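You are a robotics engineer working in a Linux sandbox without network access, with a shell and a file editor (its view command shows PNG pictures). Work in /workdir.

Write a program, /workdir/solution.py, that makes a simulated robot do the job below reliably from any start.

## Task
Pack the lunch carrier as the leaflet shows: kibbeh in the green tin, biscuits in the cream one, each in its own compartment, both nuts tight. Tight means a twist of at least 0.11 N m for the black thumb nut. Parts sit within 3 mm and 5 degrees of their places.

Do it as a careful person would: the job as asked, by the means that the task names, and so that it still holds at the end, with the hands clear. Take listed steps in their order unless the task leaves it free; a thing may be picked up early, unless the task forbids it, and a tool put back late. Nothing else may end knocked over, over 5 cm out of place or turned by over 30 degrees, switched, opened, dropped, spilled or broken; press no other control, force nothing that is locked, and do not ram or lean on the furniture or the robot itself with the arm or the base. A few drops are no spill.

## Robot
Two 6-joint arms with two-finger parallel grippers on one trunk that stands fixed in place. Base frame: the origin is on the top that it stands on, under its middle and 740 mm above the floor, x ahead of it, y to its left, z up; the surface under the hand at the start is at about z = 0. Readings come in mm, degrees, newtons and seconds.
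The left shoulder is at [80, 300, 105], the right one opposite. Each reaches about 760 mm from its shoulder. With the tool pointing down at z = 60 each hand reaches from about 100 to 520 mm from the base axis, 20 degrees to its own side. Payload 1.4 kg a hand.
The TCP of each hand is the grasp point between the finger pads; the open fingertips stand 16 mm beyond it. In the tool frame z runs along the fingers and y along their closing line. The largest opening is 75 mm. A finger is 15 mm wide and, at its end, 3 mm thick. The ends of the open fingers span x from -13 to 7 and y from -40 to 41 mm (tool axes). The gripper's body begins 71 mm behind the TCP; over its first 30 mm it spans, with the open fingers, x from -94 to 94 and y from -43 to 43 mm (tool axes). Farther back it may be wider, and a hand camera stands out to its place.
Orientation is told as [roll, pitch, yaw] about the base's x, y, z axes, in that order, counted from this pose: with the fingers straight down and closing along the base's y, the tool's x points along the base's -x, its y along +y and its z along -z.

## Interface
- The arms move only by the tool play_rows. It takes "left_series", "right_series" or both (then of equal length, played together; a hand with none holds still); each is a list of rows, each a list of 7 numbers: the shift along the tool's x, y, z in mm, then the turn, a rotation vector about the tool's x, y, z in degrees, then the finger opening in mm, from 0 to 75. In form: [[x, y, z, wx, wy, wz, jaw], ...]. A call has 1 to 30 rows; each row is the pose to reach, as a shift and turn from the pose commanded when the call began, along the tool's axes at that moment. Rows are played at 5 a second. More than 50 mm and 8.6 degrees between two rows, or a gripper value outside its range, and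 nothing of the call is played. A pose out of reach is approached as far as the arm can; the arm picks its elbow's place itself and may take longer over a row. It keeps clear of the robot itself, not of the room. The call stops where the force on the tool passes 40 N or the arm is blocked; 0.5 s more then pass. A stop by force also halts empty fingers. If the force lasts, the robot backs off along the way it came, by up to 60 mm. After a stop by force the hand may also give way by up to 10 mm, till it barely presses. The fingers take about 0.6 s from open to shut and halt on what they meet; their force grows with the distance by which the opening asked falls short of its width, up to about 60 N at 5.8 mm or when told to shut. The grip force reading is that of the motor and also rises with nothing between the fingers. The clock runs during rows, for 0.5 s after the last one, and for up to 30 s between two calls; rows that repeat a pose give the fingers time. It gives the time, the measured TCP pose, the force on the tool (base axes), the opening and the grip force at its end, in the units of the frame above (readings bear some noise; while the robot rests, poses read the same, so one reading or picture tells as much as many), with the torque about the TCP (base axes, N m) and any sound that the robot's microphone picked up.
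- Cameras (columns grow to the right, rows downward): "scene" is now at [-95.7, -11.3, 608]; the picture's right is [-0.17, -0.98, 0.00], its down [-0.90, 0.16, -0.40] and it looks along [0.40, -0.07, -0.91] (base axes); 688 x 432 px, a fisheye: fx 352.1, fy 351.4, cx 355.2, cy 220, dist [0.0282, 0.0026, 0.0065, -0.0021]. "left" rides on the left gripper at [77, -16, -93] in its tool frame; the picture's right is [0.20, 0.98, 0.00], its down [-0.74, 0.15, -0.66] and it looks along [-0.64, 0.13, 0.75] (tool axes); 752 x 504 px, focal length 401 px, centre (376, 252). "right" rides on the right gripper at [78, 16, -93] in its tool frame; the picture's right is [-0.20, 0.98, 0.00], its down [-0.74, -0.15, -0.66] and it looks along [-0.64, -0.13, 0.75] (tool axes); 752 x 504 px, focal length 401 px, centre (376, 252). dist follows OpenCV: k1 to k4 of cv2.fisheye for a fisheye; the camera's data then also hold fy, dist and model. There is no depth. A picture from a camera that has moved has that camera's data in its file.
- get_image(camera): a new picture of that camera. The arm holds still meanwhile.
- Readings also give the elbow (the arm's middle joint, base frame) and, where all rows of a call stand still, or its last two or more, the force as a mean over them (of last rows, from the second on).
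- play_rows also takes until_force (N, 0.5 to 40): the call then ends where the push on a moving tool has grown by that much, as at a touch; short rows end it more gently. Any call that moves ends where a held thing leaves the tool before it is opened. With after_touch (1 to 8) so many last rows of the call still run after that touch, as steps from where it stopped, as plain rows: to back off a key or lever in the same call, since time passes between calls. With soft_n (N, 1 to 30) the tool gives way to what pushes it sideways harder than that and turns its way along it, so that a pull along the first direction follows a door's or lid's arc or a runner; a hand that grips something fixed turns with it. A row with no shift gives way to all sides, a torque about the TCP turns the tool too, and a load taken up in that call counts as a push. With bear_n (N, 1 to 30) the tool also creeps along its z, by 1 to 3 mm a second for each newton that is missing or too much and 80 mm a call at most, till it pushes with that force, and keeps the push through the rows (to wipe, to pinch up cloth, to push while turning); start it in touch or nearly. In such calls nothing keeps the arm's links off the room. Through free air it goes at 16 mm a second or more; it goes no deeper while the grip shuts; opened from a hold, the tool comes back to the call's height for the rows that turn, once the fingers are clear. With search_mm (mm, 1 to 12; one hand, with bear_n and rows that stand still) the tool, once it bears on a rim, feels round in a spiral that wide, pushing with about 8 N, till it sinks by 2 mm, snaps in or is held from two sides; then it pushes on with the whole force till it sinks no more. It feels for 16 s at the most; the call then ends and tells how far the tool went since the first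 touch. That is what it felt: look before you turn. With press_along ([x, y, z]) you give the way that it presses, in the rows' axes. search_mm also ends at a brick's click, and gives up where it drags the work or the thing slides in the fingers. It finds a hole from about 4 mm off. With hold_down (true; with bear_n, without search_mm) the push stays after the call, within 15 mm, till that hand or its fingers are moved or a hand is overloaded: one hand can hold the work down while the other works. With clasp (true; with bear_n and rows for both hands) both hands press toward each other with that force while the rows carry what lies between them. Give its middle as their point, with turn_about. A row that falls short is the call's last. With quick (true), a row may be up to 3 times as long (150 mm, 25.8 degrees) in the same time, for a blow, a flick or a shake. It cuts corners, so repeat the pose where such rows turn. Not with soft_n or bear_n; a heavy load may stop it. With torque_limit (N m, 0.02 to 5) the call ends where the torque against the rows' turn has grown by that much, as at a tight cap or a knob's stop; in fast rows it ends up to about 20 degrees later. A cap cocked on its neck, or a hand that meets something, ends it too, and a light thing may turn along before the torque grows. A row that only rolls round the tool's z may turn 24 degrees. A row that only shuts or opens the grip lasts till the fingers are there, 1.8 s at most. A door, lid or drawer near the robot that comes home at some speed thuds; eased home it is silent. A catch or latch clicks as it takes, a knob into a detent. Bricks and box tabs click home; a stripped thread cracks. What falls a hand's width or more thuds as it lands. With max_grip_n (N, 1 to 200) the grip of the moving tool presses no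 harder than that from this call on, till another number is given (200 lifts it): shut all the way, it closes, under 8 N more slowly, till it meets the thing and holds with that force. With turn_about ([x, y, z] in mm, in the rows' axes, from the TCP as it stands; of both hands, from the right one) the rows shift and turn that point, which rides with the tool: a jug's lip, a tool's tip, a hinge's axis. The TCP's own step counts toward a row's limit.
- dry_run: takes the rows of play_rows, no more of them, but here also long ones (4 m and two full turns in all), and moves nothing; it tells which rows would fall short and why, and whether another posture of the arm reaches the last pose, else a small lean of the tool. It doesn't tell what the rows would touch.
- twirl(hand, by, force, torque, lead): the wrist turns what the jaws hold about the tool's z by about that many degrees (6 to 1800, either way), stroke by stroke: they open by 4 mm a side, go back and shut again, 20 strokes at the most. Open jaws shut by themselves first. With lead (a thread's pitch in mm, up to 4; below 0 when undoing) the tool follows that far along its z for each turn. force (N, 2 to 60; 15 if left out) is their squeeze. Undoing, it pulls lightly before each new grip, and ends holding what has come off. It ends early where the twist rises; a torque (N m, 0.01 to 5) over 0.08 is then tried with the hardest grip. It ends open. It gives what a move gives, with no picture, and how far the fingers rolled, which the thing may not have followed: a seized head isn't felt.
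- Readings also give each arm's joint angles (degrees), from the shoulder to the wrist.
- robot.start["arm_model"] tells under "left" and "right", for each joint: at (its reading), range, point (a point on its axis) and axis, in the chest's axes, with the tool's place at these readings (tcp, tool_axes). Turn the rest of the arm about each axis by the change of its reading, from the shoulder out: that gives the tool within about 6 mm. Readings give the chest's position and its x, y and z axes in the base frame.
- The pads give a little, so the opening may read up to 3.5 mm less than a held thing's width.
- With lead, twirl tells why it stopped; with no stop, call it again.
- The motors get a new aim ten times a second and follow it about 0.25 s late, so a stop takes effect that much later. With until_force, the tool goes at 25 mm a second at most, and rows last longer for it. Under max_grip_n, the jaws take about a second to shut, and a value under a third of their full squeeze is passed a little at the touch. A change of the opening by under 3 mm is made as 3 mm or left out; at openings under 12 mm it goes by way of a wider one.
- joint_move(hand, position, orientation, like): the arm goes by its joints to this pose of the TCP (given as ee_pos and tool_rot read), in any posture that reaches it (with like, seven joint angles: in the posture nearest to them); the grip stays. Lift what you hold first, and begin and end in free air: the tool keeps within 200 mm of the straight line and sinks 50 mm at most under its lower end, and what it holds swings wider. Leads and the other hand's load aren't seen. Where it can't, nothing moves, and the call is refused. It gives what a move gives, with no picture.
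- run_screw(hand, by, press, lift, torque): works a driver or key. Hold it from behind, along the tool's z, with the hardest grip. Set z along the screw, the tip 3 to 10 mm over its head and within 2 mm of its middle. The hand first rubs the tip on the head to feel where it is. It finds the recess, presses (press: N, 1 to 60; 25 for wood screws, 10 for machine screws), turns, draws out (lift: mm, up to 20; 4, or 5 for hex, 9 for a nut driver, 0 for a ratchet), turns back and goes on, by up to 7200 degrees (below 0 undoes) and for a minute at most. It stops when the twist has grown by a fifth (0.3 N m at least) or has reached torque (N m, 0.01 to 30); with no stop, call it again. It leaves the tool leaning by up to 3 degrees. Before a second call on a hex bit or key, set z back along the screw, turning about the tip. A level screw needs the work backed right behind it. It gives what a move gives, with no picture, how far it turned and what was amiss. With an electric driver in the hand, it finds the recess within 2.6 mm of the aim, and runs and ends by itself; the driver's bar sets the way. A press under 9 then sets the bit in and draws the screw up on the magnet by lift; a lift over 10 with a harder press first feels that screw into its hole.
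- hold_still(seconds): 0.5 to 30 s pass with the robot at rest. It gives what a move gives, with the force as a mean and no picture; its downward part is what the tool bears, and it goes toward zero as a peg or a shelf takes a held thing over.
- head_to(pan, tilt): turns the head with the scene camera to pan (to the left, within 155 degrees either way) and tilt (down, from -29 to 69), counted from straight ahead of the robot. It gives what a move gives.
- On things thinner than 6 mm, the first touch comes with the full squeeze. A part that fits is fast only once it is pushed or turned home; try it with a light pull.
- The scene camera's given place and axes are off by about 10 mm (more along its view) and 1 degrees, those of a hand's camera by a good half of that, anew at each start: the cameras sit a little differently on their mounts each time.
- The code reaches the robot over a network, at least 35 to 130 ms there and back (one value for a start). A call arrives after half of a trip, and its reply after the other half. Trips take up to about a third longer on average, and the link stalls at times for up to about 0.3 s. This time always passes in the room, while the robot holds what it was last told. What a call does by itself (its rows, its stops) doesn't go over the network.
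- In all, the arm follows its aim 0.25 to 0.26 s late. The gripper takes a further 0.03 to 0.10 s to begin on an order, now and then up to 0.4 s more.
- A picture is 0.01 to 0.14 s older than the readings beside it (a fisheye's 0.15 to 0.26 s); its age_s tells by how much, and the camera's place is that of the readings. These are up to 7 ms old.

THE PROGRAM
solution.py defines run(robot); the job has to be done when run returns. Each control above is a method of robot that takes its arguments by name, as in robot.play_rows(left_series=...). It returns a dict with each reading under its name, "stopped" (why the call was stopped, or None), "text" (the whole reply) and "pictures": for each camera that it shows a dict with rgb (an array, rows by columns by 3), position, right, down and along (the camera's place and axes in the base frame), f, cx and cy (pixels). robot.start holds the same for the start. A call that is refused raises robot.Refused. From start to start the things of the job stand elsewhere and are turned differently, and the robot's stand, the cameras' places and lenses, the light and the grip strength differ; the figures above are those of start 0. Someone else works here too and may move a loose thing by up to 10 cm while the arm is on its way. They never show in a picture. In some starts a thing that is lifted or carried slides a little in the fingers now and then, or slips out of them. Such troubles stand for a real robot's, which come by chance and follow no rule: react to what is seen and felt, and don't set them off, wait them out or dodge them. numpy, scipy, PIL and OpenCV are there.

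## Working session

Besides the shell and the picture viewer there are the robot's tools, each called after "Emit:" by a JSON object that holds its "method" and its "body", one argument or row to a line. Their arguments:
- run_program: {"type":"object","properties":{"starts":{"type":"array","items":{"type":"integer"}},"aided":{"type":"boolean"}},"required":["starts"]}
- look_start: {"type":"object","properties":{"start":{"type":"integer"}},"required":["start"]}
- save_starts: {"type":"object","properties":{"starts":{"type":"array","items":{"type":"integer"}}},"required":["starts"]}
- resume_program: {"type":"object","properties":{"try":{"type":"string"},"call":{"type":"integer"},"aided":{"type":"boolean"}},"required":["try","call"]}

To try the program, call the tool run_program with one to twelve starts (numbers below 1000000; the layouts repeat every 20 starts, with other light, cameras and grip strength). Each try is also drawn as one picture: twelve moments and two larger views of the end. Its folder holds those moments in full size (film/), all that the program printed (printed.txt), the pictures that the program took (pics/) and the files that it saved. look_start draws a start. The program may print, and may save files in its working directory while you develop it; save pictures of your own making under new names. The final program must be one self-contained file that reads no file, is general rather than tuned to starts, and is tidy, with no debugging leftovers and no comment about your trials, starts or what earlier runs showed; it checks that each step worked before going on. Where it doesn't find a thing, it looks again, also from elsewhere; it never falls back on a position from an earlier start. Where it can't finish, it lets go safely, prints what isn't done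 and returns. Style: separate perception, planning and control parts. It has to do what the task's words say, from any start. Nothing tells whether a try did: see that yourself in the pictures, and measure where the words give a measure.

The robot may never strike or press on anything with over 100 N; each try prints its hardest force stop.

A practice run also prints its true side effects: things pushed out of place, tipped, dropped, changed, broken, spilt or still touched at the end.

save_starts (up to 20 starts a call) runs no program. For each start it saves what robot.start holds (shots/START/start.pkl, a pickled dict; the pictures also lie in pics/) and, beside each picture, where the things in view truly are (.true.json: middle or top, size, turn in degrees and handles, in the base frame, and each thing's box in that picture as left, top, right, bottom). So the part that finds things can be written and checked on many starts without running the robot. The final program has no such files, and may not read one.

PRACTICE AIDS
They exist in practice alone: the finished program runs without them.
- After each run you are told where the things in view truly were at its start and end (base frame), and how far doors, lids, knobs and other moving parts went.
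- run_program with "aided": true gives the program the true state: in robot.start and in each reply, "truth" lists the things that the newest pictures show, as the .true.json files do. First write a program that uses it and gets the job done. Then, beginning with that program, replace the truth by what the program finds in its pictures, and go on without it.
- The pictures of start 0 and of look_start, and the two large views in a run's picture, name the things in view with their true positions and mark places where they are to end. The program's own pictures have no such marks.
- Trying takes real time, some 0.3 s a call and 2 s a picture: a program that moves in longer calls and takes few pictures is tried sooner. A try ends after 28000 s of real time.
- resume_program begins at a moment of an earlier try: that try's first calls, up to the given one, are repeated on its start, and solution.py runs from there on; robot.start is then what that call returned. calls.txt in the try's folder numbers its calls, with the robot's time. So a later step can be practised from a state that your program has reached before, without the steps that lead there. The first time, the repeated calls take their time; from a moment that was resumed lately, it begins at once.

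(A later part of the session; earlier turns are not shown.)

```bash
cd /workdir; cat src/d_survey.py
```

```text
# ======================================================================================
# Perception: finding things on the table
# ======================================================================================

def wood_among(tints):
    """The wood's tint in one picture's light."""
    warm = (tints[:, 1] > 0.08) & (tints[:, 1] < 0.35) & (tints[:, 2] > 0.2)
    return np.median(tints[warm], 0).astype(np.float32) if warm.sum() > 50 else np.float32([4.9, 0.19, 0.36])


def likeness(kind, colours, wood, shadow=0.0):
    """How like the kind's colour some colours are, if they may be darker by a shadow."""
    errors = tint_of(colours) - wood - kind.tint
    errors[..., 0] += np.clip(-errors[..., 0], 0, shadow)
    return np.exp(-0.5 * length(errors / kind.leeway) ** 2)


def disc(radius):
    cells = np.arange(-int(radius / Overhead.CELL), int(radius / Overhead.CELL) + 1) * Overhead.CELL
    return (np.hypot(*np.meshgrid(cells, cells)) <= radius).astype(np.uint8)


class Overhead:
    """A picture redrawn as a map of the table: rows run along x, columns along y."""

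    CELL = 3.0
    PLACES = np.stack(np.meshgrid(np.arange(-130, 640, CELL), np.arange(-690, 690, CELL), indexing="ij"), -1)

    def __init__(self, picture):
        self.picture = picture
        self.seen = self.shown(12)
        self.seen &= length(self.points(0) - picture.eye) < 4.0 * picture.eye[2]
        tints = tint_of(self.colours(0))
        self.wood = wood_among(tints[self.seen])
        self.tints = cv2.blur(tints - self.wood, (2, 2))
        bleached = np.clip(self.tints[..., :1], 0, 0.6) * [0.15, -0.12, -0.12]
        self.wooden = self.seen & np.all(np.abs(self.tints - bleached) < [0.75, 0.14, 0.15], -1)

    def points(self, height):
        return np.dstack([self.PLACES, np.full(self.PLACES.shape[:2], height)])

    def shown(self, height, things=()):
        return self.picture.shows(self.points(height).reshape(-1, 3), things).reshape(self.PLACES.shape[:2])

    def colours(self, height):
        return self.picture.sample(self.picture.rgb, self.picture.project(self.points(height)))

    def mean_over(self, values, kernel):
        """The mean of the values that are in view, under a kernel around each cell."""
        kernel = kernel.astype(np.float32)
        total, area = (cv2.filter2D((layer * self.seen).astype(np.float32), -1, kernel) for layer in (values, 1.0))
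        return total / np.maximum(area, 0.4 * kernel.sum())

    def candidates(self, kind):
        """Places where the kind's colour stands out amid wood, the clearest first."""
        colours = self.colours(kind.patch[0, 2] + 4)
        alike = likeness(kind, colours, self.wood)
        if kind.small:
            ground = cv2.medianBlur(colours.astype(np.uint8), 27).astype(np.float32)
            alike *= np.clip((tint_of(colours) - tint_of(ground)) @ kind.contrast, 0, 1)
        inner, outer = kind.spot
        ring = disc(outer + 12)
        ring -= np.pad(disc(outer), (len(ring) - len(disc(outer))) // 2)
        scores = self.mean_over(alike, disc(inner)) - self.mean_over(alike, ring)
        scores *= np.clip(self.mean_over(self.wooden, ring) / 0.55, 0, 1) ** 2 * self.seen
        peaks = (scores > 0.1) & (scores >= cv2.dilate(scores, disc(outer)))
        order = np.argsort(-scores[peaks])
        return list(zip(self.PLACES[peaks][order], scores[peaks][order]))

    def boards(self):
        """Where the wood is the paler one of the boards."""
        paleness = cv2.GaussianBlur(self.tints @ np.float32([0.15, -1, -0.5]), (0, 0), 1.5)
        values = paleness[self.wooden & (self.PLACES[..., 0] > 100)]
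        split = values.mean()
        for _ in range(8):
            split = (np.median(values[values < split]) + np.median(values[values >= split])) / 2
        return paleness > split


def has_its_colour(picture, thing):
    """Whether a good part of a thing has its kind's colour; the rest may lie in deep shade."""
    points = apply(thing.pose, thing.kind.patch)
    points = points[picture.shows(points)]
    if len(points) == 0:
        return True
    colours = picture.sample(picture.rgb, picture.project(points)[None])[0]
    wood = wood_among(tint_of(picture.rgb[::6, ::6].reshape(-1, 3)))
    return np.percentile(likeness(thing.kind, colours, wood, 1.0 if picture.close else 0.0), 72) > 0.004


def convincing(picture, thing, match, least):
    """Whether a fit matches well enough and has the right colour, which a gloss may hide on a small thing close by."""
    return match > least and (picture.close and thing.kind.small and match > 0.82 or has_its_colour(picture, thing))


def share_in_view(picture, thing, others=()):
    return picture.shows(apply(thing.pose, thing.shape.cloud[::4]), others).mean()


def resting(kind, place, tilt=0.0, yaw=0.0, ground=4.0):
    """A thing of this kind that lies with its heart above a place."""
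    thing = Thing(kind, pose_of(about_z(yaw) @ about_x(tilt)))
    thing.pose = shift(*(place[:2] - thing.heart[:2]), ground - thing.bottom) @ thing.pose
    return thing


def level(thing):
    """Takes a thing that seems all but upright as upright."""
    if tilt_of(thing.pose) < (8 if thing.kind.small else 2):
        thing.pose = upright(thing.middle - about_z(yaw_of(thing.pose)) @ thing.shape.middle, yaw_of(thing.pose))


def fit_swung(picture, thing, doubt, pivot, axis, angles, others=()):
    """Fits a thing from starts that are swung by each of some angles, till one fits very well; keeps the best."""
    start, found = thing.pose, []
    for angle in angles:
        thing.pose = turned_about(start, pivot, angle * axis)
        result = fit(picture, [thing], doubt, others=others)
        found.append((result.overall - 0.01 * np.sqrt(abs(angle)), result, thing.pose))
        if result.overall > 0.76 or (abs(angle) > 10 and max(option[0] for option in found) > 0.5):
            break
    _, result, thing.pose = max(found, key=lambda option: option[0])
    return result


def refit(picture, thing, doubt, others):
    """The match and the fitted copy of one thing; a handle is hard to place end-on, and a tin's dividers form a cross."""
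    found = Thing(thing.kind, thing.pose)
    angles = (0, 2, -2, 4, -4) if thing.kind is HANDLE and picture.close else (0,)
    result = fit_swung(picture, found, doubt, thing.middle, thing.pose[:3, 1], angles, others)
    if thing.shape is GREEN_TIN.shape:
        twin = Thing(thing.kind, found.pose @ upright((0, 0, 0), 90))
        rival = refine(picture, [twin], [twin.pose], doubt, others)
        if rival.support > result.support + 5 * thing.sure:
            found, result = twin, rival
    found.doubt = result.doubt
    return result.overall * (result.evidence[0] > 3), found


def identify(picture, kind, place, spread, tilt=0, ground=4.0, others=()):
    """The match and the fit of a kind that lies with a tilt about a place; spread is that place's covariance."""
    thing = resting(kind, place, tilt, ground=ground)
    swing = 1.0 if kind.round else 36.0
    if 0 < tilt < 180:
        search(picture, [thing], block_diag(spread, 0, 0, 72 ** 2), others, thing.heart)
        swing = 8.0
    return refit(picture, thing, block_diag(spread, 2 ** 2, 2 ** 2, swing ** 2), others)


@dataclass(eq=False)
class Seat:
    """A part's place in the frame's axes, the height at which it begins to go in, and who sits there."""
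    kind: Kind
    pose: np.ndarray
    entry: float
    thing: Thing = None

    def has_entered(self, local):
        """Whether a part with this pose in the frame's axes has each of its eyes round a post."""
        spots = np.outer(ENDS, [0 if self.kind.round else POST_X, 0, 0])
        eyes, posts = apply(local, spots), apply(self.pose, spots * np.sign(local[0, 0]))
        return bool(np.all(eyes[:, 2] < self.entry - 3.5) and np.all(length((eyes - posts)[:, :2]) < 5))


class Carrier:
    """The frame with the parts that have been put on it; each has some play, as shifts and turns, in its seat."""

    PLAY = {GREEN_TIN: (0.6, 0.6, 0.2, 0.15, 0.15, 0.4), CREAM_TIN: (0.6, 0.6, 0.3, 0.2, 0.2, 0.4),
            KIBBEH: (2, 2, 1, 2, 2, 1), BISCUIT: (2, 2, 1, 2, 2, 1), LID: (1.1, 1.1, 0.7, 0.5, 0.5, 1),
            HANDLE: (0.7, 0.7, 1.2, 4, 0.6, 0.5), NUT: (0.3, 0.3, 0.7, 1, 1, 1)}

    def __init__(self, frame):
        self.frame = frame
        quarters = list(itertools.product((23, -23), (23, -23)))
        self.seats = [Seat(GREEN_TIN, shift(z=8), 90), *[Seat(KIBBEH, shift(x, y, 12), 48) for x, y in quarters],
                      Seat(CREAM_TIN, shift(z=48), 90), *[Seat(BISCUIT, shift(x, y, 52), 88) for x, y in quarters],
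                      Seat(LID, shift(z=82), 88), Seat(HANDLE, shift(z=LID_TOP), POST_TOP),
                      *[Seat(NUT, shift(end * POST_X, 0, THREAD_START), POST_TOP) for end in ENDS]]
        self.doubt = None
        self.loosen()

    @property
    def things(self):
        return [self.frame] + [seat.thing for seat in self.seats if seat.thing]

    def free_seats(self, kind):
        return [seat for seat in self.seats if seat.kind is kind and not seat.thing]

    def spread(self, common, share=1.0):
        """The joint doubt from one about the whole stack and from a share of each part's play."""
        return joint_doubt(self.things, common, [doubt_of(share * np.array(self.PLAY[thing.kind]), self.frame.pose[:3, :3])
                                                 for thing in self.things[1:]])

    def arrange(self, doubt):
        """Takes all parts to be in the middle of their seats, on a frame that has this doubt."""
        for seat in self.seats:
            if seat.thing:
                seat.thing.pose = self.frame.pose @ seat.pose
        self.doubt = self.spread(doubt)

    def loosen(self, spread=3.0, swing=1.5):
        """Forgets the fine measurements, which hold only for the posture in which they were taken."""
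        self.frame.pose = upright(self.frame.pose[:3, 3] * [1, 1, 0], yaw_of(self.frame.pose))
        self.arrange(doubt_of([spread, spread, 1.5, 0.5, 0.5, swing]))

    def allow_swing(self, point, angle):
        """Minds that the stack may have turned round a point by about this angle."""
        arm = lever(self.frame.pose[:3, 3] - point)
        self.doubt = self.doubt + self.spread(arm @ doubt_of([1, 1, 0, 0, 0, angle]) @ arm.T, 0.0)

    def measure(self, picture, others=(), least=0.35):
        """Fits the whole stack, and gives the fit if it is there."""
        before = [thing.pose for thing in self.things]
        result = fit(picture, self.things, self.doubt + self.spread(STEP_DOUBT, 0.2), others)
        if result.overall < least:
            for thing, pose in zip(self.things, before):
                thing.pose = pose
            return None
        self.doubt = result.doubt
        return result

    def relocate(self, picture):
        """Finds the stack anew, where it was or else up to a hand's width from there."""
        for spread in (5, 45):
            self.loosen(spread, 14)
            if self.measure(picture, least=0.5):
                break
        self.loosen()

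    def local(self, pose):
        return inverse(self.frame.pose) @ pose

    def admit(self, picture, seat, thing):
        """Counts a thing as packed if a picture shows it well in a seat, and tells whether it does."""
        seat.thing = thing
        number = self.things.index(thing)
        self.arrange(self.doubt[:6, :6])
        part = slice(6 * number, 6 * number + 6)
        self.doubt[part, part] += doubt_of([0, 0, 2, 0, 0, 0] if seat.entry == POST_TOP else [3, 3, 3, 2, 2, 1])
        result = self.measure(picture)
        seen = result and result.match[number] > (0.33 if thing.kind in FOOD else 0.45)
        seat.thing = None
        accepted = bool(seen) and self.accept(seat, thing)
        self.loosen()
        return accepted

    def accept(self, seat, thing):
        """Counts a thing as packed if its pose is that of a seat, and tells whether it is."""
        local = self.local(thing.pose)
        error = local[:3, 3] - seat.pose[:3, 3]
        food = thing.kind in FOOD
        if (length(error[:2]) > (9 if food else 3.5) or error[2] > (4 if food or seat.entry == POST_TOP else 2.5)
                or tilt_of(local) > 20 or not (thing.kind.round or abs(wrap(yaw_of(local), 180)) < 4)):
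            return False
        seat.thing = thing
        if food:
            seat.pose = shift(*error[:2]) @ seat.pose
        return True


STEP_DOUBT = doubt_of([0.5, 0.5, 0.5, 0.2, 0.2, 0.2])
TRIP_DOUBT = doubt_of([4, 4, 2, 1.5, 1.5, 1.5])
ARM_DOUBT = doubt_of([4, 4, 4, 0.6, 0.6, 0.6])


class Scene:
    """What is known to be on the table."""

    def __init__(self):
        self.loose = []
        self.held = None
        self.lost = None
        self.carrier = None
        self.mistakes = []
        self.overhead = None
        self.clutter = np.zeros((0, 3))

    @property
    def things(self):
        return self.loose + ([self.held] if self.held else []) + (self.carrier.things if self.carrier else [])

    def loose_ones(self, kind):
        return [thing for thing in self.loose if thing.kind is kind]

    def lacking(self, kind):
        return kind.count - sum(thing.kind is kind for thing in self.things)

    def near(self, place, radius, without=None):
        return [thing for thing in self.things if thing is not without
                and length(thing.middle[:2] - place[:2]) < radius + thing.shape.radius]

    def taken(self, place, margin):
        """Whether a known thing stands at this place."""
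        column = np.array([(*place[:2], z) for z in (8, 14, 20, 30, 50)])
        return any(thing.shape.distance(apply(inverse(thing.pose), column)).min() < margin
                   for thing in self.near(place, margin))

    def sightings(self, overhead, kind):
        """What may be things of this kind, each with its merit; small ones pass as standing however they lie."""
        picture = overhead.picture
        least = 0.6 if picture.close and kind not in (HANDLE, BISCUIT) else 0.45
        tilts = kind.tilts if self.lacking(kind) and not kind.small else (0,)
        for (spot, score), tilt in itertools.product(overhead.candidates(kind)[:kind.count + 4], tilts):
            ray = resting(kind, spot).heart - picture.eye
            place = picture.eye + ray * (resting(kind, spot, tilt).heart[2] - picture.eye[2]) / ray[2]
            far = min(length(place[:2] - (60, y)) for y in (300, -300)) > 585 or (picture.close and length(ray) > 420)
            if far or self.taken(place, 6):
                continue
            spread = np.diag([4.5, 4.5, 1.5]) ** 2 + 16 * np.outer(ray, ray) / ray[2] ** 2
            match, thing = identify(picture, kind, place, spread, tilt, others=self.near(place, 120))
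            errors = sum(other is kind and length(where - thing.middle) < 25 for other, where in self.mistakes)
            if convincing(picture, thing, match, least) and share_in_view(picture, thing) > 0.6:
                yield score * match ** 2 * 0.3 ** errors, thing

    def discover(self, picture, overhead=None):
        """Adds the things that a picture shows; one seen from close by takes the place of one that is not sure."""
        overhead = overhead or Overhead(picture)
        for kind in KINDS:
            unsure = [thing for thing in self.loose_ones(kind) if picture.close and not thing.sure]
            if self.lacking(kind) + len(unsure) <= 0:
                continue
            for merit, thing in sorted(self.sightings(overhead, kind), key=lambda pair: -pair[0]):
                if merit < 0.06 or self.taken(thing.middle, 8):
                    continue
                if self.lacking(kind) <= 0 and unsure and merit > 0.25 and length(thing.middle - picture.eye) < 250:
                    unsure.sort(key=lambda other: -length(other.middle - thing.middle))
                    self.loose.remove(unsure.pop())
                if self.lacking(kind) > 0:
                    self.add(thing)

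    def discover_on_carrier(self, picture, kind):
        """Adds a thing of this kind that lies on the carrier; one that sits well counts as packed."""
        carrier = self.carrier
        seats = carrier.free_seats(kind)
        places = [seat.pose[:2, 3] for seat in seats] + list(itertools.product((-35, 0, 35), repeat=2)) * kind.small
        found = [identify(picture, kind, apply(carrier.frame.pose, [*place, 0]), np.diag([9, 9, 7]) ** 2, tilt,
                          min(seats[0].pose[2, 3], LID_TOP) + 5, carrier.things) for place in places for tilt in kind.tilts]
        for match, thing in sorted(found, key=lambda pair: -pair[0] - 0.06 * pair[1].standing):
            known = any(other.kind is kind and length(other.middle - thing.middle) < 22 for other in self.things)
            if not known and convincing(picture, thing, match, 0.45):
                thing.sure = True
                if not any(carrier.accept(seat, thing) for seat in seats):
                    self.loose.append(thing)
                return

    def add(self, thing):
        if thing.kind is FRAME:
            self.carrier = Carrier(thing)
        else:
            self.loose.append(thing)

    def dismiss(self, thing):
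        """Forgets a loose thing, and trusts its like less in that place."""
        self.mistakes.append((thing.kind, thing.middle))
        self.loose.remove(thing)

    def take(self, thing):
        self.loose.remove(thing)
        self.held, thing.views = thing, ()

    def follow_held(self, picture, tool):
        """Measures the held thing, which may have slid or swung between the pads; False if it is not there."""
        held = self.held
        angles = (0,) if held.kind in FOOD else (0, 2, -2, 4, -4, 7, -7, *np.outer(np.arange(12, 90, 8), ENDS).ravel())
        return fit_swung(picture, held, self.slack(tool), apply(tool, [0, 0, 5]), tool[:3, 1], angles).overall > 0.3

    def slack(self, tool):
        """The doubt about the held thing: it may slide and swing between the pads, and the handle may roll there."""
        held = self.held
        arm = lever(held.pose[:3, 3] - tool[:3, 3])
        if held.kind is HANDLE:
            along, across = held.pose[:3, 0], tool[:3, 1]
            return arm @ doubt_of([3, 0.5, 3, 2.5, 3, 0.3], np.stack([along, across, np.cross(along, across)], 1)) @ arm.T
        return arm @ doubt_of([3, 0.7, 3, 1.5, 0.3 if held.kind in FOOD else 3, 1.5], tool[:3, :3]) @ arm.T

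    def cross_check(self, picture, tool):
        """Corrects the held part and the carrier by the other hand's picture; False if that does not show them.

        What both seem to be off by is put down to that hand's place.
        """
        carrier, held = self.carrier, self.held
        things = [*carrier.things, held]
        expected = [thing.pose for thing in things]
        unseen = carrier.spread(doubt_of([2, 0, 1.5, 0, 0, 3], carrier.frame.pose[:3, :3]), 0.0)
        doubt = block_diag(carrier.doubt + unseen, self.slack(tool))
        total = doubt + joint_doubt(things, ARM_DOUBT, [np.zeros((6, 6))] * len(carrier.things))
        fit(picture, carrier.things, total[:-6, :-6], [held])
        held.pose = shift(*(carrier.frame.pose - expected[0])[:3, 3]) @ held.pose
        fit_swung(picture, held, self.slack(tool) + 9 * STEP_DOUBT, held.middle, held.pose[:3, 1], (0, 3, -3, 6, -6), carrier.things)
        result = refine(picture, things, expected, total, reaches=(3, 2, 2))
        seen = min(result.overall, result.match[-1]) > 0.4
        share = seen * doubt @ np.linalg.inv(total)
        steps = share @ np.concatenate([nudge_between(pose, thing.pose) for pose, thing in zip(expected, things)])
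        for thing, pose, step in zip(things, expected, steps.reshape(-1, 6)):
            thing.pose = nudged(pose, step)
        carrier.doubt = (doubt - share @ (total - result.doubt) @ share.T)[:-6, :-6]
        return seen

    def follow(self, picture, thing, slack=TRIP_DOUBT):
        """Measures a loose thing anew; False, and nothing changed, if it is not where it was."""
        others = self.near(thing.middle, 100, thing)
        return self.adopt(picture, thing, *refit(picture, thing, thing.doubt + slack, others))

    def examine(self, picture, thing, slack=TRIP_DOUBT):
        """Like follow, but also finds out anew how the thing lies, by what fits this and its last views best."""
        others = self.near(thing.middle, 100, thing)
        match, former = refit(picture, thing, thing.doubt + slack, others)
        if match > 0.8 and thing.standing:
            return self.adopt(picture, thing, match, former)
        ground = thing.bottom if thing.bottom > 24 else np.clip(thing.bottom, 2, 6)
        found = [(match + 0.03, former)] + [identify(picture, thing.kind, thing.heart, np.diag([6, 6, 3]) ** 2, tilt, ground, others)
                                            for tilt in thing.kind.tilts]

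        def merit(pair):
            earlier = [refit(view, pair[1], doubt_of([5, 5, 3, 2, 2, 3]), others)[0] for view in thing.views]
            return np.mean([pair[0], *earlier]) - 0.04 * (not pair[1].standing)

        best = max(found, key=merit)
        thing.views = (*thing.views[-2:], picture)
        return self.adopt(picture, thing, *best)

    @staticmethod
    def adopt(picture, thing, match, found):
        if not convincing(picture, found, match, 0.48):
            return False
        spin = yaw_of(inverse(found.pose) @ thing.pose)
        spin -= 0 if thing.kind.round else wrap(spin, 180)
        thing.pose, thing.doubt, thing.sure = found.pose @ upright((0, 0, 0), spin), found.doubt, True
        level(thing)
        return True

    def update(self, picture, target):
        """Brings the target and its neighbours up to date; False if the target is not there."""
        there = self.examine(picture, target)
        if not there:
            self.dismiss(target)
        for thing in self.near(target.middle, 70, target):
            if (thing in self.loose and share_in_view(picture, thing, self.near(thing.middle, 100, thing)) > 0.9
                    and not self.follow(picture, thing)):
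                self.loose.remove(thing)
        self.discover(picture)
        return there

    def map_clutter(self, overhead):
        """Whatever is neither wood nor a known thing stands in the way; the white leaflet leans back."""
        self.overhead = overhead
        other = (overhead.shown(0, self.things) & overhead.seen & ~overhead.wooden).astype(np.uint8)
        other = cv2.morphologyEx(cv2.morphologyEx(other, cv2.MORPH_CLOSE, disc(4)), cv2.MORPH_OPEN, disc(24))
        ahead = (overhead.PLACES[..., 0] > 400) & (np.abs(overhead.PLACES[..., 1]) < 480)
        white = other & ahead & (overhead.tints[..., 0] > 0.25) & (overhead.tints[..., 2] < -0.2)
        count, labels, stats, _ = cv2.connectedComponentsWithStats(white.astype(np.uint8))
        heights = 55.0 * other
        if count > 1:
            leaflet = np.maximum.accumulate(labels == 1 + stats[1:, cv2.CC_STAT_AREA].argmax(), axis=0)
            heights = np.where(leaflet, 1.9 * overhead.CELL * np.cumsum(leaflet, axis=0), heights)
        points = np.dstack([overhead.PLACES, heights])[::2, ::4].reshape(-1, 3)
        self.clutter = points[points[:, 2] > 0]

    def obstacles(self, without=None):
        return np.concatenate([self.clutter, FIXTURES] + [apply(thing.pose, thing.shape.cloud) for thing in self.things
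                                                          if thing is not without and thing is not self.held])

    def free_spots(self, radius, without=None):
        """Points, well apart, on the table or on a board, that have level bare wood all round."""
        overhead = self.overhead
        places = overhead.PLACES
        bare = overhead.wooden.copy()
        if without is not None:
            bare |= length(places - without.middle[:2]) < without.shape.radius + 15
        on_board = overhead.mean_over(overhead.boards(), disc(radius + 8))
        free = (overhead.mean_over(bare, disc(radius + 8)) > 0.93) & (np.abs(on_board - 0.5) > 0.38)
        vacant = np.ones(bare.shape, np.uint8)
        cells = np.round((self.obstacles(without)[:, :2] - places[0, 0]) / overhead.CELL).astype(int)
        vacant[tuple(cells.clip(0, np.array(bare.shape) - 1).T)] = 0
        room = cv2.distanceTransform(vacant, cv2.DIST_L2, 5) * overhead.CELL
        free &= overhead.seen & (room > radius + 12) & (places[..., 0] > 80)
        spots = []
        for cell in np.argwhere(free)[np.argsort(-room[free])][::3]:
            place = places[tuple(cell)]
            if all(length(place - spot[:2]) > 45 for spot in spots):
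                spots.append(np.array([*place, BOARD_HEIGHT * (on_board[tuple(cell)] > 0.5)]))
        return spots
```

```bash
cd /workdir; cat src/h_job.py
```

```text
# ======================================================================================
# The job: looking about
# ======================================================================================

class Failure(Exception):
    """The job cannot be finished."""


class Astray(Trouble):
    """The carrier is not where it was."""


class Lookout:
    """Moves the cameras about, to find things and to learn the robot's errors."""

    def __init__(self, robot, crew):
        self.robot, self.crew = robot, crew
        self.scene, self.planner = crew.scene, crew.planner
        self.head_error = np.eye(4)

    def head_picture(self):
        blockers = [(MAST, np.eye(4)), (STANDS, np.eye(4))]
        for arm in self.crew.arms.values():
            blockers += [(arm_shape(arm.kinematics, arm.joints), np.eye(4)), (HAND, arm.pose), (finger_shape(75), arm.pose)]
        picture = Picture(self.robot.get_image(camera="scene")["pictures"]["scene"], None, blockers)
        picture.pose = picture.pose @ self.head_error
        return picture

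    def take_stock(self, picture):
        overhead = Overhead(picture)
        self.scene.discover(picture, overhead)
        self.scene.map_clutter(overhead)

    def begin(self):
        """Finds the things roughly, calibrates the arms and the head on the large ones, and finds the rest anew."""
        self.crew.park()
        self.robot.head_to(pan=0, tilt=64)
        self.robot.hold_still(seconds=0.5)
        self.take_stock(self.head_picture())
        if self.scene.carrier is None:
            self.search(FRAME)
        adjustment = Adjustment([arm.calibration for arm in self.crew.arms.values()])
        large = [thing for thing in self.scene.things if not thing.kind.small]
        for arm in self.crew.arms.values():
            shots = []
            for joints, jaw in zip(self.planner.tour(arm.side, arm.joints), itertools.cycle((75, 55, 25))):
                self.crew.go(arm, joints, jaw)
                shots.append(arm.shot())
            arm.calibration.fit_mount(shots)
            if sum(adjustment.observe(arm.calibration, shot, large) for shot in shots) < 4:
                raise Trouble(f"the {arm.side} camera saw too little to be calibrated")
        self.crew.park()
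        picture = self.head_picture()
        self.head_error = head_correction(picture, list(adjustment.anchors))
        picture.pose = picture.pose @ self.head_error
        self.scene.loose = [thing for thing in self.scene.loose if thing in adjustment.anchors]
        self.take_stock(picture)

    def survey(self):
        """Looks over the table with the arms out of the way, and into the carrier if a thing was lost near it."""
        self.crew.park()
        picture = self.head_picture()
        carrier = self.scene.carrier
        carrier.relocate(picture)
        lost = self.scene.lost
        if lost and length((lost.middle - carrier.frame.middle)[:2]) < 170:
            self.search_carrier(lost.kind)
        self.scene.lost = None
        self.take_stock(picture)

    def inspect(self, point, distances=(230, 280)):
        """A hand camera's picture of a point, or None if neither arm can show it."""
        found = self.planner.viewpoint(point, distances, self.crew.joints)
        if found is None:
            return None
        arm = self.crew.arms[found[0]]
        with contextlib.suppress(Trouble), self.crew.attempt(arm, arm.calibration.pose_at(found[1])):
            self.crew.go(arm, found[1], 75)
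            return arm.look()
        return None

    def search_carrier(self, kind):
        """Looks on and in the carrier for a thing that may have fallen there."""
        carrier = self.scene.carrier
        carrier.loosen()
        picture = self.inspect(apply(carrier.frame.pose, [0, 0, carrier.free_seats(kind)[0].pose[2, 3] + 10]))
        if picture and carrier.measure(picture):
            self.scene.discover_on_carrier(picture, kind)
        carrier.loosen()

    def search(self, kind):
        """Looks from one place after another until a missing thing of this kind turns up."""
        lacking = self.scene.lacking(kind)
        for picture in self.outlooks():
            self.scene.discover(picture)
            if self.scene.lacking(kind) < lacking:
                return
        if self.scene.carrier:
            self.search_carrier(kind)
        if self.scene.lacking(kind) == lacking:
            raise Failure(f"a {kind.name} is nowhere to be seen")

    def outlooks(self):
        self.crew.park()
        yield self.head_picture()
        for azimuth in (10, -75):
            for arm in self.crew.arms.values():
                self.crew.lead(arm, np.array([azimuth, *PARKED[1:]]))
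            yield self.head_picture()
        for x, y in sorted(itertools.product((-20, 130, 280, 430), range(-540, 541, 180)), key=lambda p: abs(p[1]) - p[0]):
            picture = self.inspect(np.array([x, y, 10.0]))
            if picture:
                yield picture


# ======================================================================================
# The job: packing
# ======================================================================================

class Packer:
    """Brings the parts to their seats."""

    NUDGES = ((0, 0), (0, 0), (1.5, 0), (-1.5, 0), (3, 0), (-3, 0), (0, 1.5), (0, -1.5), (2, 2), (-2, -2), (2, -2), (-2, 2))

    def __init__(self, crew, lookout):
        self.crew, self.lookout = crew, lookout
        self.scene, self.planner = crew.scene, crew.planner
        self.tries = 0
        self.observer = None

    def fill(self, kind, remaining):
        """Packs things of a kind till no more than so many of their seats remain free."""
        for _ in range(8):
            if len(self.scene.carrier.free_seats(kind)) <= remaining:
                return
            self.advance(kind)
        raise Trouble(f"the {kind.name} gets no nearer to its seat")

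    def advance(self, kind):
        """Takes a thing of this kind to its seat, or a step nearer to it; after two failures it is gripped anew."""
        if self.scene.held is None:
            self.fetch(kind)
        for arm in self.crew.arms.values():
            if arm.hold is not None:
                self.tries += 1
                choice = self.planner.seating(arm.side, kind, arm.hold)[1]
                if choice and self.tries % 3:
                    self.seat(arm, *choice)
                else:
                    self.set_down(arm)

    def choose(self, things, joints):
        pick = self.planner.next_pick(things, joints)
        if pick is None:
            for thing in things:
                self.scene.dismiss(thing)
            raise Trouble(f"neither arm can get hold of the {things[0].kind.name}")
        return pick

    def fetch(self, kind):
        handling = HANDLING[kind]
        if not self.scene.loose_ones(kind):
            self.lookout.search(kind)
            return
        pick = self.choose(self.scene.loose_ones(kind), self.crew.joints)
        arm, thing = self.crew.arms[pick.side], pick.thing
        with self.crew.attempt(arm, thing.pose @ pick.grasp):
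            self.crew.reach(arm, way_to(thing, pick.grasp)[0], handling.opening)
        if not self.scene.update(arm.look(), thing):
            raise Trouble(f"the {kind.name} is not where it was")
        pick = self.choose([thing], {arm.side: arm.joints})
        if pick.side == arm.side:
            with self.crew.attempt(arm, thing.pose @ pick.grasp):
                self.take(arm, thing, pick.grasp)

    def take(self, arm, thing, grasp):
        handling = HANDLING[thing.kind]
        _, hovering, planned = way_to(thing, grasp)
        self.crew.reach(arm, hovering)
        if not self.scene.examine(arm.look(), thing, 4 * STEP_DOUBT):
            raise Trouble(f"the {thing.kind.name} has moved")
        _, hovering, gripping = way_to(thing, grasp)
        if apart(planned, gripping, 8, 12):
            raise Trouble(f"the {thing.kind.name} lies otherwise than it seemed")
        if arm.descend(gripping) > 4.5:
            raise Trouble(f"the fingers met something above the {thing.kind.name}")
        if not arm.grip(handling):
            arm.open(handling.opening)
            raise Trouble(f"the fingers missed the {thing.kind.name}")
        self.scene.take(thing)
        arm.hold, self.tries = inverse(grasp), 0
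        arm.move(hovering)
        self.check_hold(arm)

    def check_hold(self, arm):
        """Measures how the thing lies in the fingers, and gives the picture."""
        picture = arm.look()
        held = self.scene.held
        held.pose = arm.pose @ arm.hold
        if not (arm.feels(HANDLING[held.kind]) and self.scene.follow_held(picture, arm.pose)):
            raise Trouble(f"the {held.kind.name} has left the fingers")
        arm.hold = inverse(arm.pose) @ held.pose
        return picture

    def measure_carrier(self, picture):
        if not self.scene.carrier.measure(picture, [self.scene.held] if self.scene.held else []):
            raise Astray("the carrier is not where it was")

    def sight(self, arm):
        """Measures the held part and the carrier, with the other hand's camera too if that looks on."""
        self.measure_carrier(self.check_hold(arm))
        if self.observer:
            picture = self.observer.look()
            picture.blockers += [(finger_shape(round(arm.gap)), arm.pose), (HAND, arm.pose)]
            if not self.scene.cross_check(picture, arm.pose):
                raise Trouble(f"the other hand does not see the {self.scene.held.kind.name} over the carrier")
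            arm.hold = inverse(arm.pose) @ self.scene.held.pose

    def call_observer(self, arm):
        """Brings the other hand to where it sees the posts, and gives it; None if there is no such place."""
        other = self.crew.partner(arm)
        for _ in range(4):
            pose = self.planner.vantage(other.side, arm.joints)
            if pose is not None:
                with contextlib.suppress(Trouble), self.crew.attempt(other, pose):
                    self.crew.lead(other, other.calibration.joints_for(pose), 15)
                    return other
        return None

    def line_up(self, arm, seat, goal, planned):
        """Brings the held part over its seat by sight, and gives the tool's pose with the part seated."""
        for attempt in range(5):
            self.sight(arm)
            if apart(inverse(planned), inverse(arm.hold), 6, 7):
                raise Trouble(f"the {seat.kind.name} has slid in the fingers")
            _, hovering, seated = way_into(self.scene.carrier.frame, seat, goal, arm.hold)
            error = nudge_between(arm.pose, hovering)
            if attempt and length(error[:2]) < 1.5 and length(error[3:]) < 1.0:
                break
            if error[2] > -3:
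                arm.move(shift(z=6) @ hovering)
            arm.descend(hovering, 2.5)
        return seated

    def seat(self, arm, seat, goal):
        carrier, thing, planned = self.scene.carrier, self.scene.held, arm.hold
        carrier.loosen()
        arriving, _, seated = way_into(carrier.frame, seat, goal, planned)
        with self.crew.attempt(arm, seated):
            self.crew.reach(arm, arriving)
            self.observer = None if thing.kind.round or held_across(goal, planned) else self.call_observer(arm)
            for nudge in self.NUDGES:
                seated = shift(*carrier.frame.pose[:3, :2] @ nudge) @ self.line_up(arm, seat, goal, planned)
                arriving = shift(z=7) @ arm.pose
                if self.insert(arm, seat, seated):
                    break
                arm.move(arriving)
            else:
                raise Trouble(f"the {thing.kind.name} does not go in")
        self.let_go(arm)
        self.scene.lost = thing
        arm.move(way_to(thing, inverse(thing.pose) @ arm.pose)[1])
        if self.observer:
            carrier.loosen()
        if not carrier.admit((self.observer or arm).look(), seat, thing):
            raise Trouble(f"the {thing.kind.name} does not sit as it should")
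        self.scene.lost = None
        if arriving[2, 3] > arm.pose[2, 3]:
            arm.move(arriving)

    def insert(self, arm, seat, seated):
        """Lowers the held part into its seat and presses it home; False if it is caught on the way."""
        if seat.kind in FOOD:
            return arm.descend(seated, 2.5) < 3
        if seat.kind is not LID:
            started = shift(z=seat.entry - 8 - seat.pose[2, 3]) @ seated
            if arm.descend(started, 2.0) > 2.8 and not (seat.kind is NUT and arm.rub(started)):
                return False
            self.sight(arm)
            local = self.scene.carrier.local(self.scene.held.pose)
            if not seat.has_entered(local) or tilt_of(local) > 8:
                return False
        return seat.kind is NUT or arm.descend(shift(z=-2.5) @ seated, 2.5) < 5.5

    def back_off(self, arm):
        """Lifts the hand straight out of whatever it is in, and finds out whether it still holds its thing."""
        shapes = [(finger_shape(round(arm.gap)), arm.pose)]
        if arm.hold is not None:
            shapes.append((self.scene.held.shape, arm.pose @ arm.hold))
        elif arm.squeeze > 1:
            arm.open(min(arm.gap + 8, 75))
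        tops = [thing.top for thing in self.scene.near(arm.pose[:3, 3], 30, self.scene.held) + [self.scene.lost] if thing]
        height = max(tops, default=30) + 8 - min(shape.lowest(pose) for shape, pose in shapes)
        while height > 0 and arm.kinematics.margin(arm.calibration.joints_for(shift(z=height) @ arm.pose)) < 0:
            height -= 5
        if height > 0:
            arm.rise(height)
        if arm.hold is not None:
            try:
                self.check_hold(arm)
            except Trouble:
                if not arm.feels(HANDLING[self.scene.held.kind]) or arm.squeeze < 1:
                    self.scene.lost, self.scene.held, arm.hold = self.scene.held, None, None

    def let_go(self, arm):
        thing = self.scene.held
        thing.pose = arm.pose @ arm.hold
        thing.doubt = doubt_of([3, 3, 2, 2, 2, 2])
        arm.hold = self.scene.held = None
        arm.open(HANDLING[thing.kind].release)

    def set_down(self, arm):
        """Puts the held thing on a free spot of the table."""
        thing = self.scene.held
        pose = self.planner.stopover(arm.side, thing, arm.hold)[1]
        if pose is None:
            raise Trouble(f"there is no place to put the {thing.kind.name} down")
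        tool = pose @ inverse(arm.hold)
        with self.crew.attempt(arm, tool):
            self.crew.reach(arm, shift(z=45) @ tool)
            self.check_hold(arm)
            tool = shift(z=thing.shape.lowest(pose) - thing.shape.lowest(tool @ arm.hold)) @ tool
            arm.move(shift(z=16) @ tool)
            arm.descend(tool, 2.0)
        self.let_go(arm)
        arm.open(HANDLING[thing.kind].opening)
        self.scene.loose.append(thing)
        for pose in way_out(tool):
            arm.move(pose)


# ======================================================================================
# The job: the nuts
# ======================================================================================

class Fastener:
    """Runs the nuts down their posts and tightens them.

    One nut alone would lever the handle over the lid's edge, so the first waits just above its seat till
    the second bears. The torques are those beyond the wrist's friction, in N m; TIGHT is half as much
    again as is asked, and less than it takes to turn the packed carrier on the table.
    """

    PITCH = 1.0
    SNUG, TIGHT = 0.07, 0.17
    NEAR = 1.45

    def __init__(self, crew, packer):
        self.crew, self.packer = crew, packer
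        self.scene, self.planner = crew.scene, crew.planner
        self.turns = collections.Counter()
        self.arm = self.seat = self.threading = self.home = self.lags = None

    @property
    def height(self):
        """How far the nut stands above its seat, going by the turns it was given."""
        return THREAD_START - NUT_SEAT - self.PITCH * self.turns[self.seat]

    @property
    def place(self):
        return self.seat.thing.pose[:3, 3].copy()

    @property
    def grasped(self):
        """The pose of a nut that is in the middle of the fingers."""
        return self.arm.pose @ inverse(self.threading.grasp)

    def tool_at(self, place, yaw):
        return upright(place, yaw) @ self.threading.grasp

    def measure(self, swing=0.0):
        """Finds the nut anew, and tells how far the carrier, which may have swung round it, has turned."""
        carrier = self.scene.carrier
        heading = yaw_of(carrier.frame.pose)
        self.seat.pose = shift(*self.seat.pose[:2, 3], NUT_SEAT + max(self.height, 0))
        carrier.loosen()
        carrier.allow_swing(self.place, swing)
        self.packer.measure_carrier(self.arm.look())
        return wrap(yaw_of(carrier.frame.pose) - heading)

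    @contextlib.contextmanager
    def hand_round(self, seat):
        """Has the open fingers round a nut for the time being."""
        self.scene.carrier.loosen()
        self.seat, self.threading = seat, self.planner.threading(seat.thing)
        if self.threading is None:
            raise Failure("neither arm can turn one of the nuts")
        self.arm = self.crew.arms[self.threading.side]
        with self.crew.attempt(self.arm):
            self.approach()
            yield
        self.arm.rise(26)

    def approach(self):
        """Lowers the open fingers round the nut, and learns how the arm lags at both ends of a stroke."""
        arm, yaws = self.arm, self.threading.yaws
        self.crew.reach(arm, shift(z=26) @ self.tool_at(self.place, yaws[0]), HANDLING[NUT].release + 2)
        self.measure()
        arm.descend(shift(z=10) @ self.tool_at(self.place, yaws[0]), 4.0)
        self.measure()
        self.home = self.place
        if arm.descend(self.tool_at(self.home, yaws[0])) > 3:
            raise Trouble("the fingers do not get round the nut")
        self.lags = []
        for way in (yaws[1:], yaws[-2::-1]):
            arm.sweep([self.tool_at(self.home, yaw) for yaw in way], arm.lag)
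            self.lags.append(arm.lag)
            if apart(arm.command, arm.reading, 5, 1.5):
                raise Trouble("the fingers rub on the carrier")
        self.measure()

    def twist(self, yaws, torque):
        """One stroke there and back; True if the nut resisted with this torque or took the carrier along."""
        reached = self.stroke(yaws, torque)
        self.arm.open(HANDLING[NUT].release)
        self.swing_back()
        return self.measure(6.0 if self.height < self.NEAR else 0.0) < -5 or reached

    def stroke(self, yaws, torque):
        """Grips the nut and turns it through some yaws; True if its twist reached the torque.

        The stroke also draws the light carrier back to where it stood, so that it does not wander.
        """
        arm, start = self.arm, self.place
        if length((self.grasped[:3, 3] - start) * [1, 1, 0.6]) > 1.2:
            arm.move(self.tool_at(start, yaws[0]))
        if not arm.grip(HANDLING[NUT]):
            raise Trouble("the fingers missed the nut")
        gripped = self.grasped
        start[2] = gripped[2, 3]
        angle = yaws[0] - yaws[-1]
        drift = (start - self.home) * [1, 1, 0]
        end = start - unit(drift) * min(length(drift), angle / 40) - UP * self.PITCH * angle / 360
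        poses = [self.tool_at(place, yaw) for place, yaw in zip(np.linspace(start, end, len(yaws)), yaws)]
        try:
            arm.sweep(poses[1:], self.lags[0], torque_limit=torque)
        except Halt as halt:
            if "torque" not in str(halt):
                raise
            return True
        finally:
            self.turns[self.seat] += wrap(yaw_of(gripped) - yaw_of(self.grasped)) / 360
        return False

    def swing_back(self):
        start, first = self.grasped, self.threading.yaws[0]
        angle = wrap(first - yaw_of(start))
        way = np.linspace([*start[:3, 3], first - angle], [*self.place, first], int(abs(angle) / STROKE_STEP) + 3)
        self.arm.sweep([self.tool_at(row[:3], row[3]) for row in way[1:]], self.lags[1])

    def run_down(self, seat, leave=-np.inf):
        """Turns a nut till it stands so far above its seat, or bears on the handle."""
        with self.hand_round(seat):
            self.turn_down(leave)

    def turn_down(self, leave):
        snugs = 0
        while self.height > leave and snugs < (1 if self.height < self.NEAR else 3):
            if self.height < -5:
                raise Failure("a nut turns on and on without bearing")
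            snugs = snugs + 1 if self.twist(self.threading.yaws, self.SNUG) else 0

    def tighten(self, seat, loose):
        """Twists a nut in short, slow strokes till it resists twice in a row; a loose one is run down first.

        Tells whether it was tight already.
        """
        with self.hand_round(seat):
            if loose:
                self.turn_down(-np.inf)
            yielded = resisted = 0
            while resisted < 2:
                if yielded > 24:
                    raise Trouble("a nut does not get tight")
                reached = self.twist(self.threading.yaws[0] - np.arange(0, 13, 3), self.TIGHT)
                yielded, resisted = (yielded, resisted + 1) if reached else (yielded + 1, 0)
        return not loose and yielded == 0


# ======================================================================================
# The job as a whole
# ======================================================================================

class Job:
    PATIENCE = 20

    def __init__(self, robot):
        self.scene = Scene()
        self.crew = Crew(robot, self.scene)
        self.lookout = Lookout(robot, self.crew)
        self.packer = Packer(self.crew, self.lookout)
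        self.fastener = Fastener(self.crew, self.packer)
        self.fastened = False

    def do(self):
        self.persist(self.lookout.begin)
        self.pack()
        self.fasten()
        self.persist(self.crew.park)

    def pack(self):
        seats = self.scene.carrier.seats
        for number, seat in enumerate(seats, 1):
            self.persist(self.packer.fill, seat.kind, sum(later.kind is seat.kind for later in seats[number:]))

    def fasten(self):
        """Tightens the nuts by turns, till one is found to have stayed tight."""
        first, second = (seat for seat in self.scene.carrier.seats if seat.kind is NUT)
        self.persist(self.fastener.run_down, first, Fastener.NEAR)
        self.persist(self.fastener.run_down, second)
        self.persist(self.fastener.tighten, first, True)
        for seat in (second, first) * 3:
            if self.persist(self.fastener.tighten, seat, False):
                self.fastened = True
                return
        raise Failure("each nut comes loose as the other is tightened")

    def persist(self, step, *arguments):
        """Runs a step, and after each trouble recovers and runs it again."""
        for _ in range(self.PATIENCE):
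            try:
                return step(*arguments)
            except Trouble as trouble:
                reason = str(trouble)
                with contextlib.suppress(Trouble):
                    self.recover(trouble)
        raise Failure(reason)

    def recover(self, trouble):
        for arm in self.crew.arms.values():
            self.packer.back_off(arm)
        if self.scene.carrier and (self.scene.held is None or isinstance(trouble, Astray)):
            self.lookout.survey()

    def give_up(self):
        """Puts down what is held, and takes the hands away."""
        for arm in self.crew.arms.values():
            for _ in range(3):
                with contextlib.suppress(Trouble):
                    self.packer.back_off(arm)
                    if arm.hold is not None:
                        self.packer.set_down(arm)
                    self.crew.park(arm.side)
                    break

    def undone(self):
        carrier = self.scene.carrier
        left = [f"{len(carrier.free_seats(kind)) if carrier else kind.count} x {kind.name} not packed"
                for kind in KINDS[1:] if carrier is None or carrier.free_seats(kind)]
        return left + ([] if self.fastened else ["nuts not tightened"])


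def run(robot):
    job = Job(robot)
    try:
        job.do()
    except Failure as failure:
        job.give_up()
        print(f"Stopped, as {failure}. Not done: {', '.join(job.undone()) or 'taking the hands clear'}.")
    else:
        print("The lunch carrier is packed and both nuts are tight.")
```

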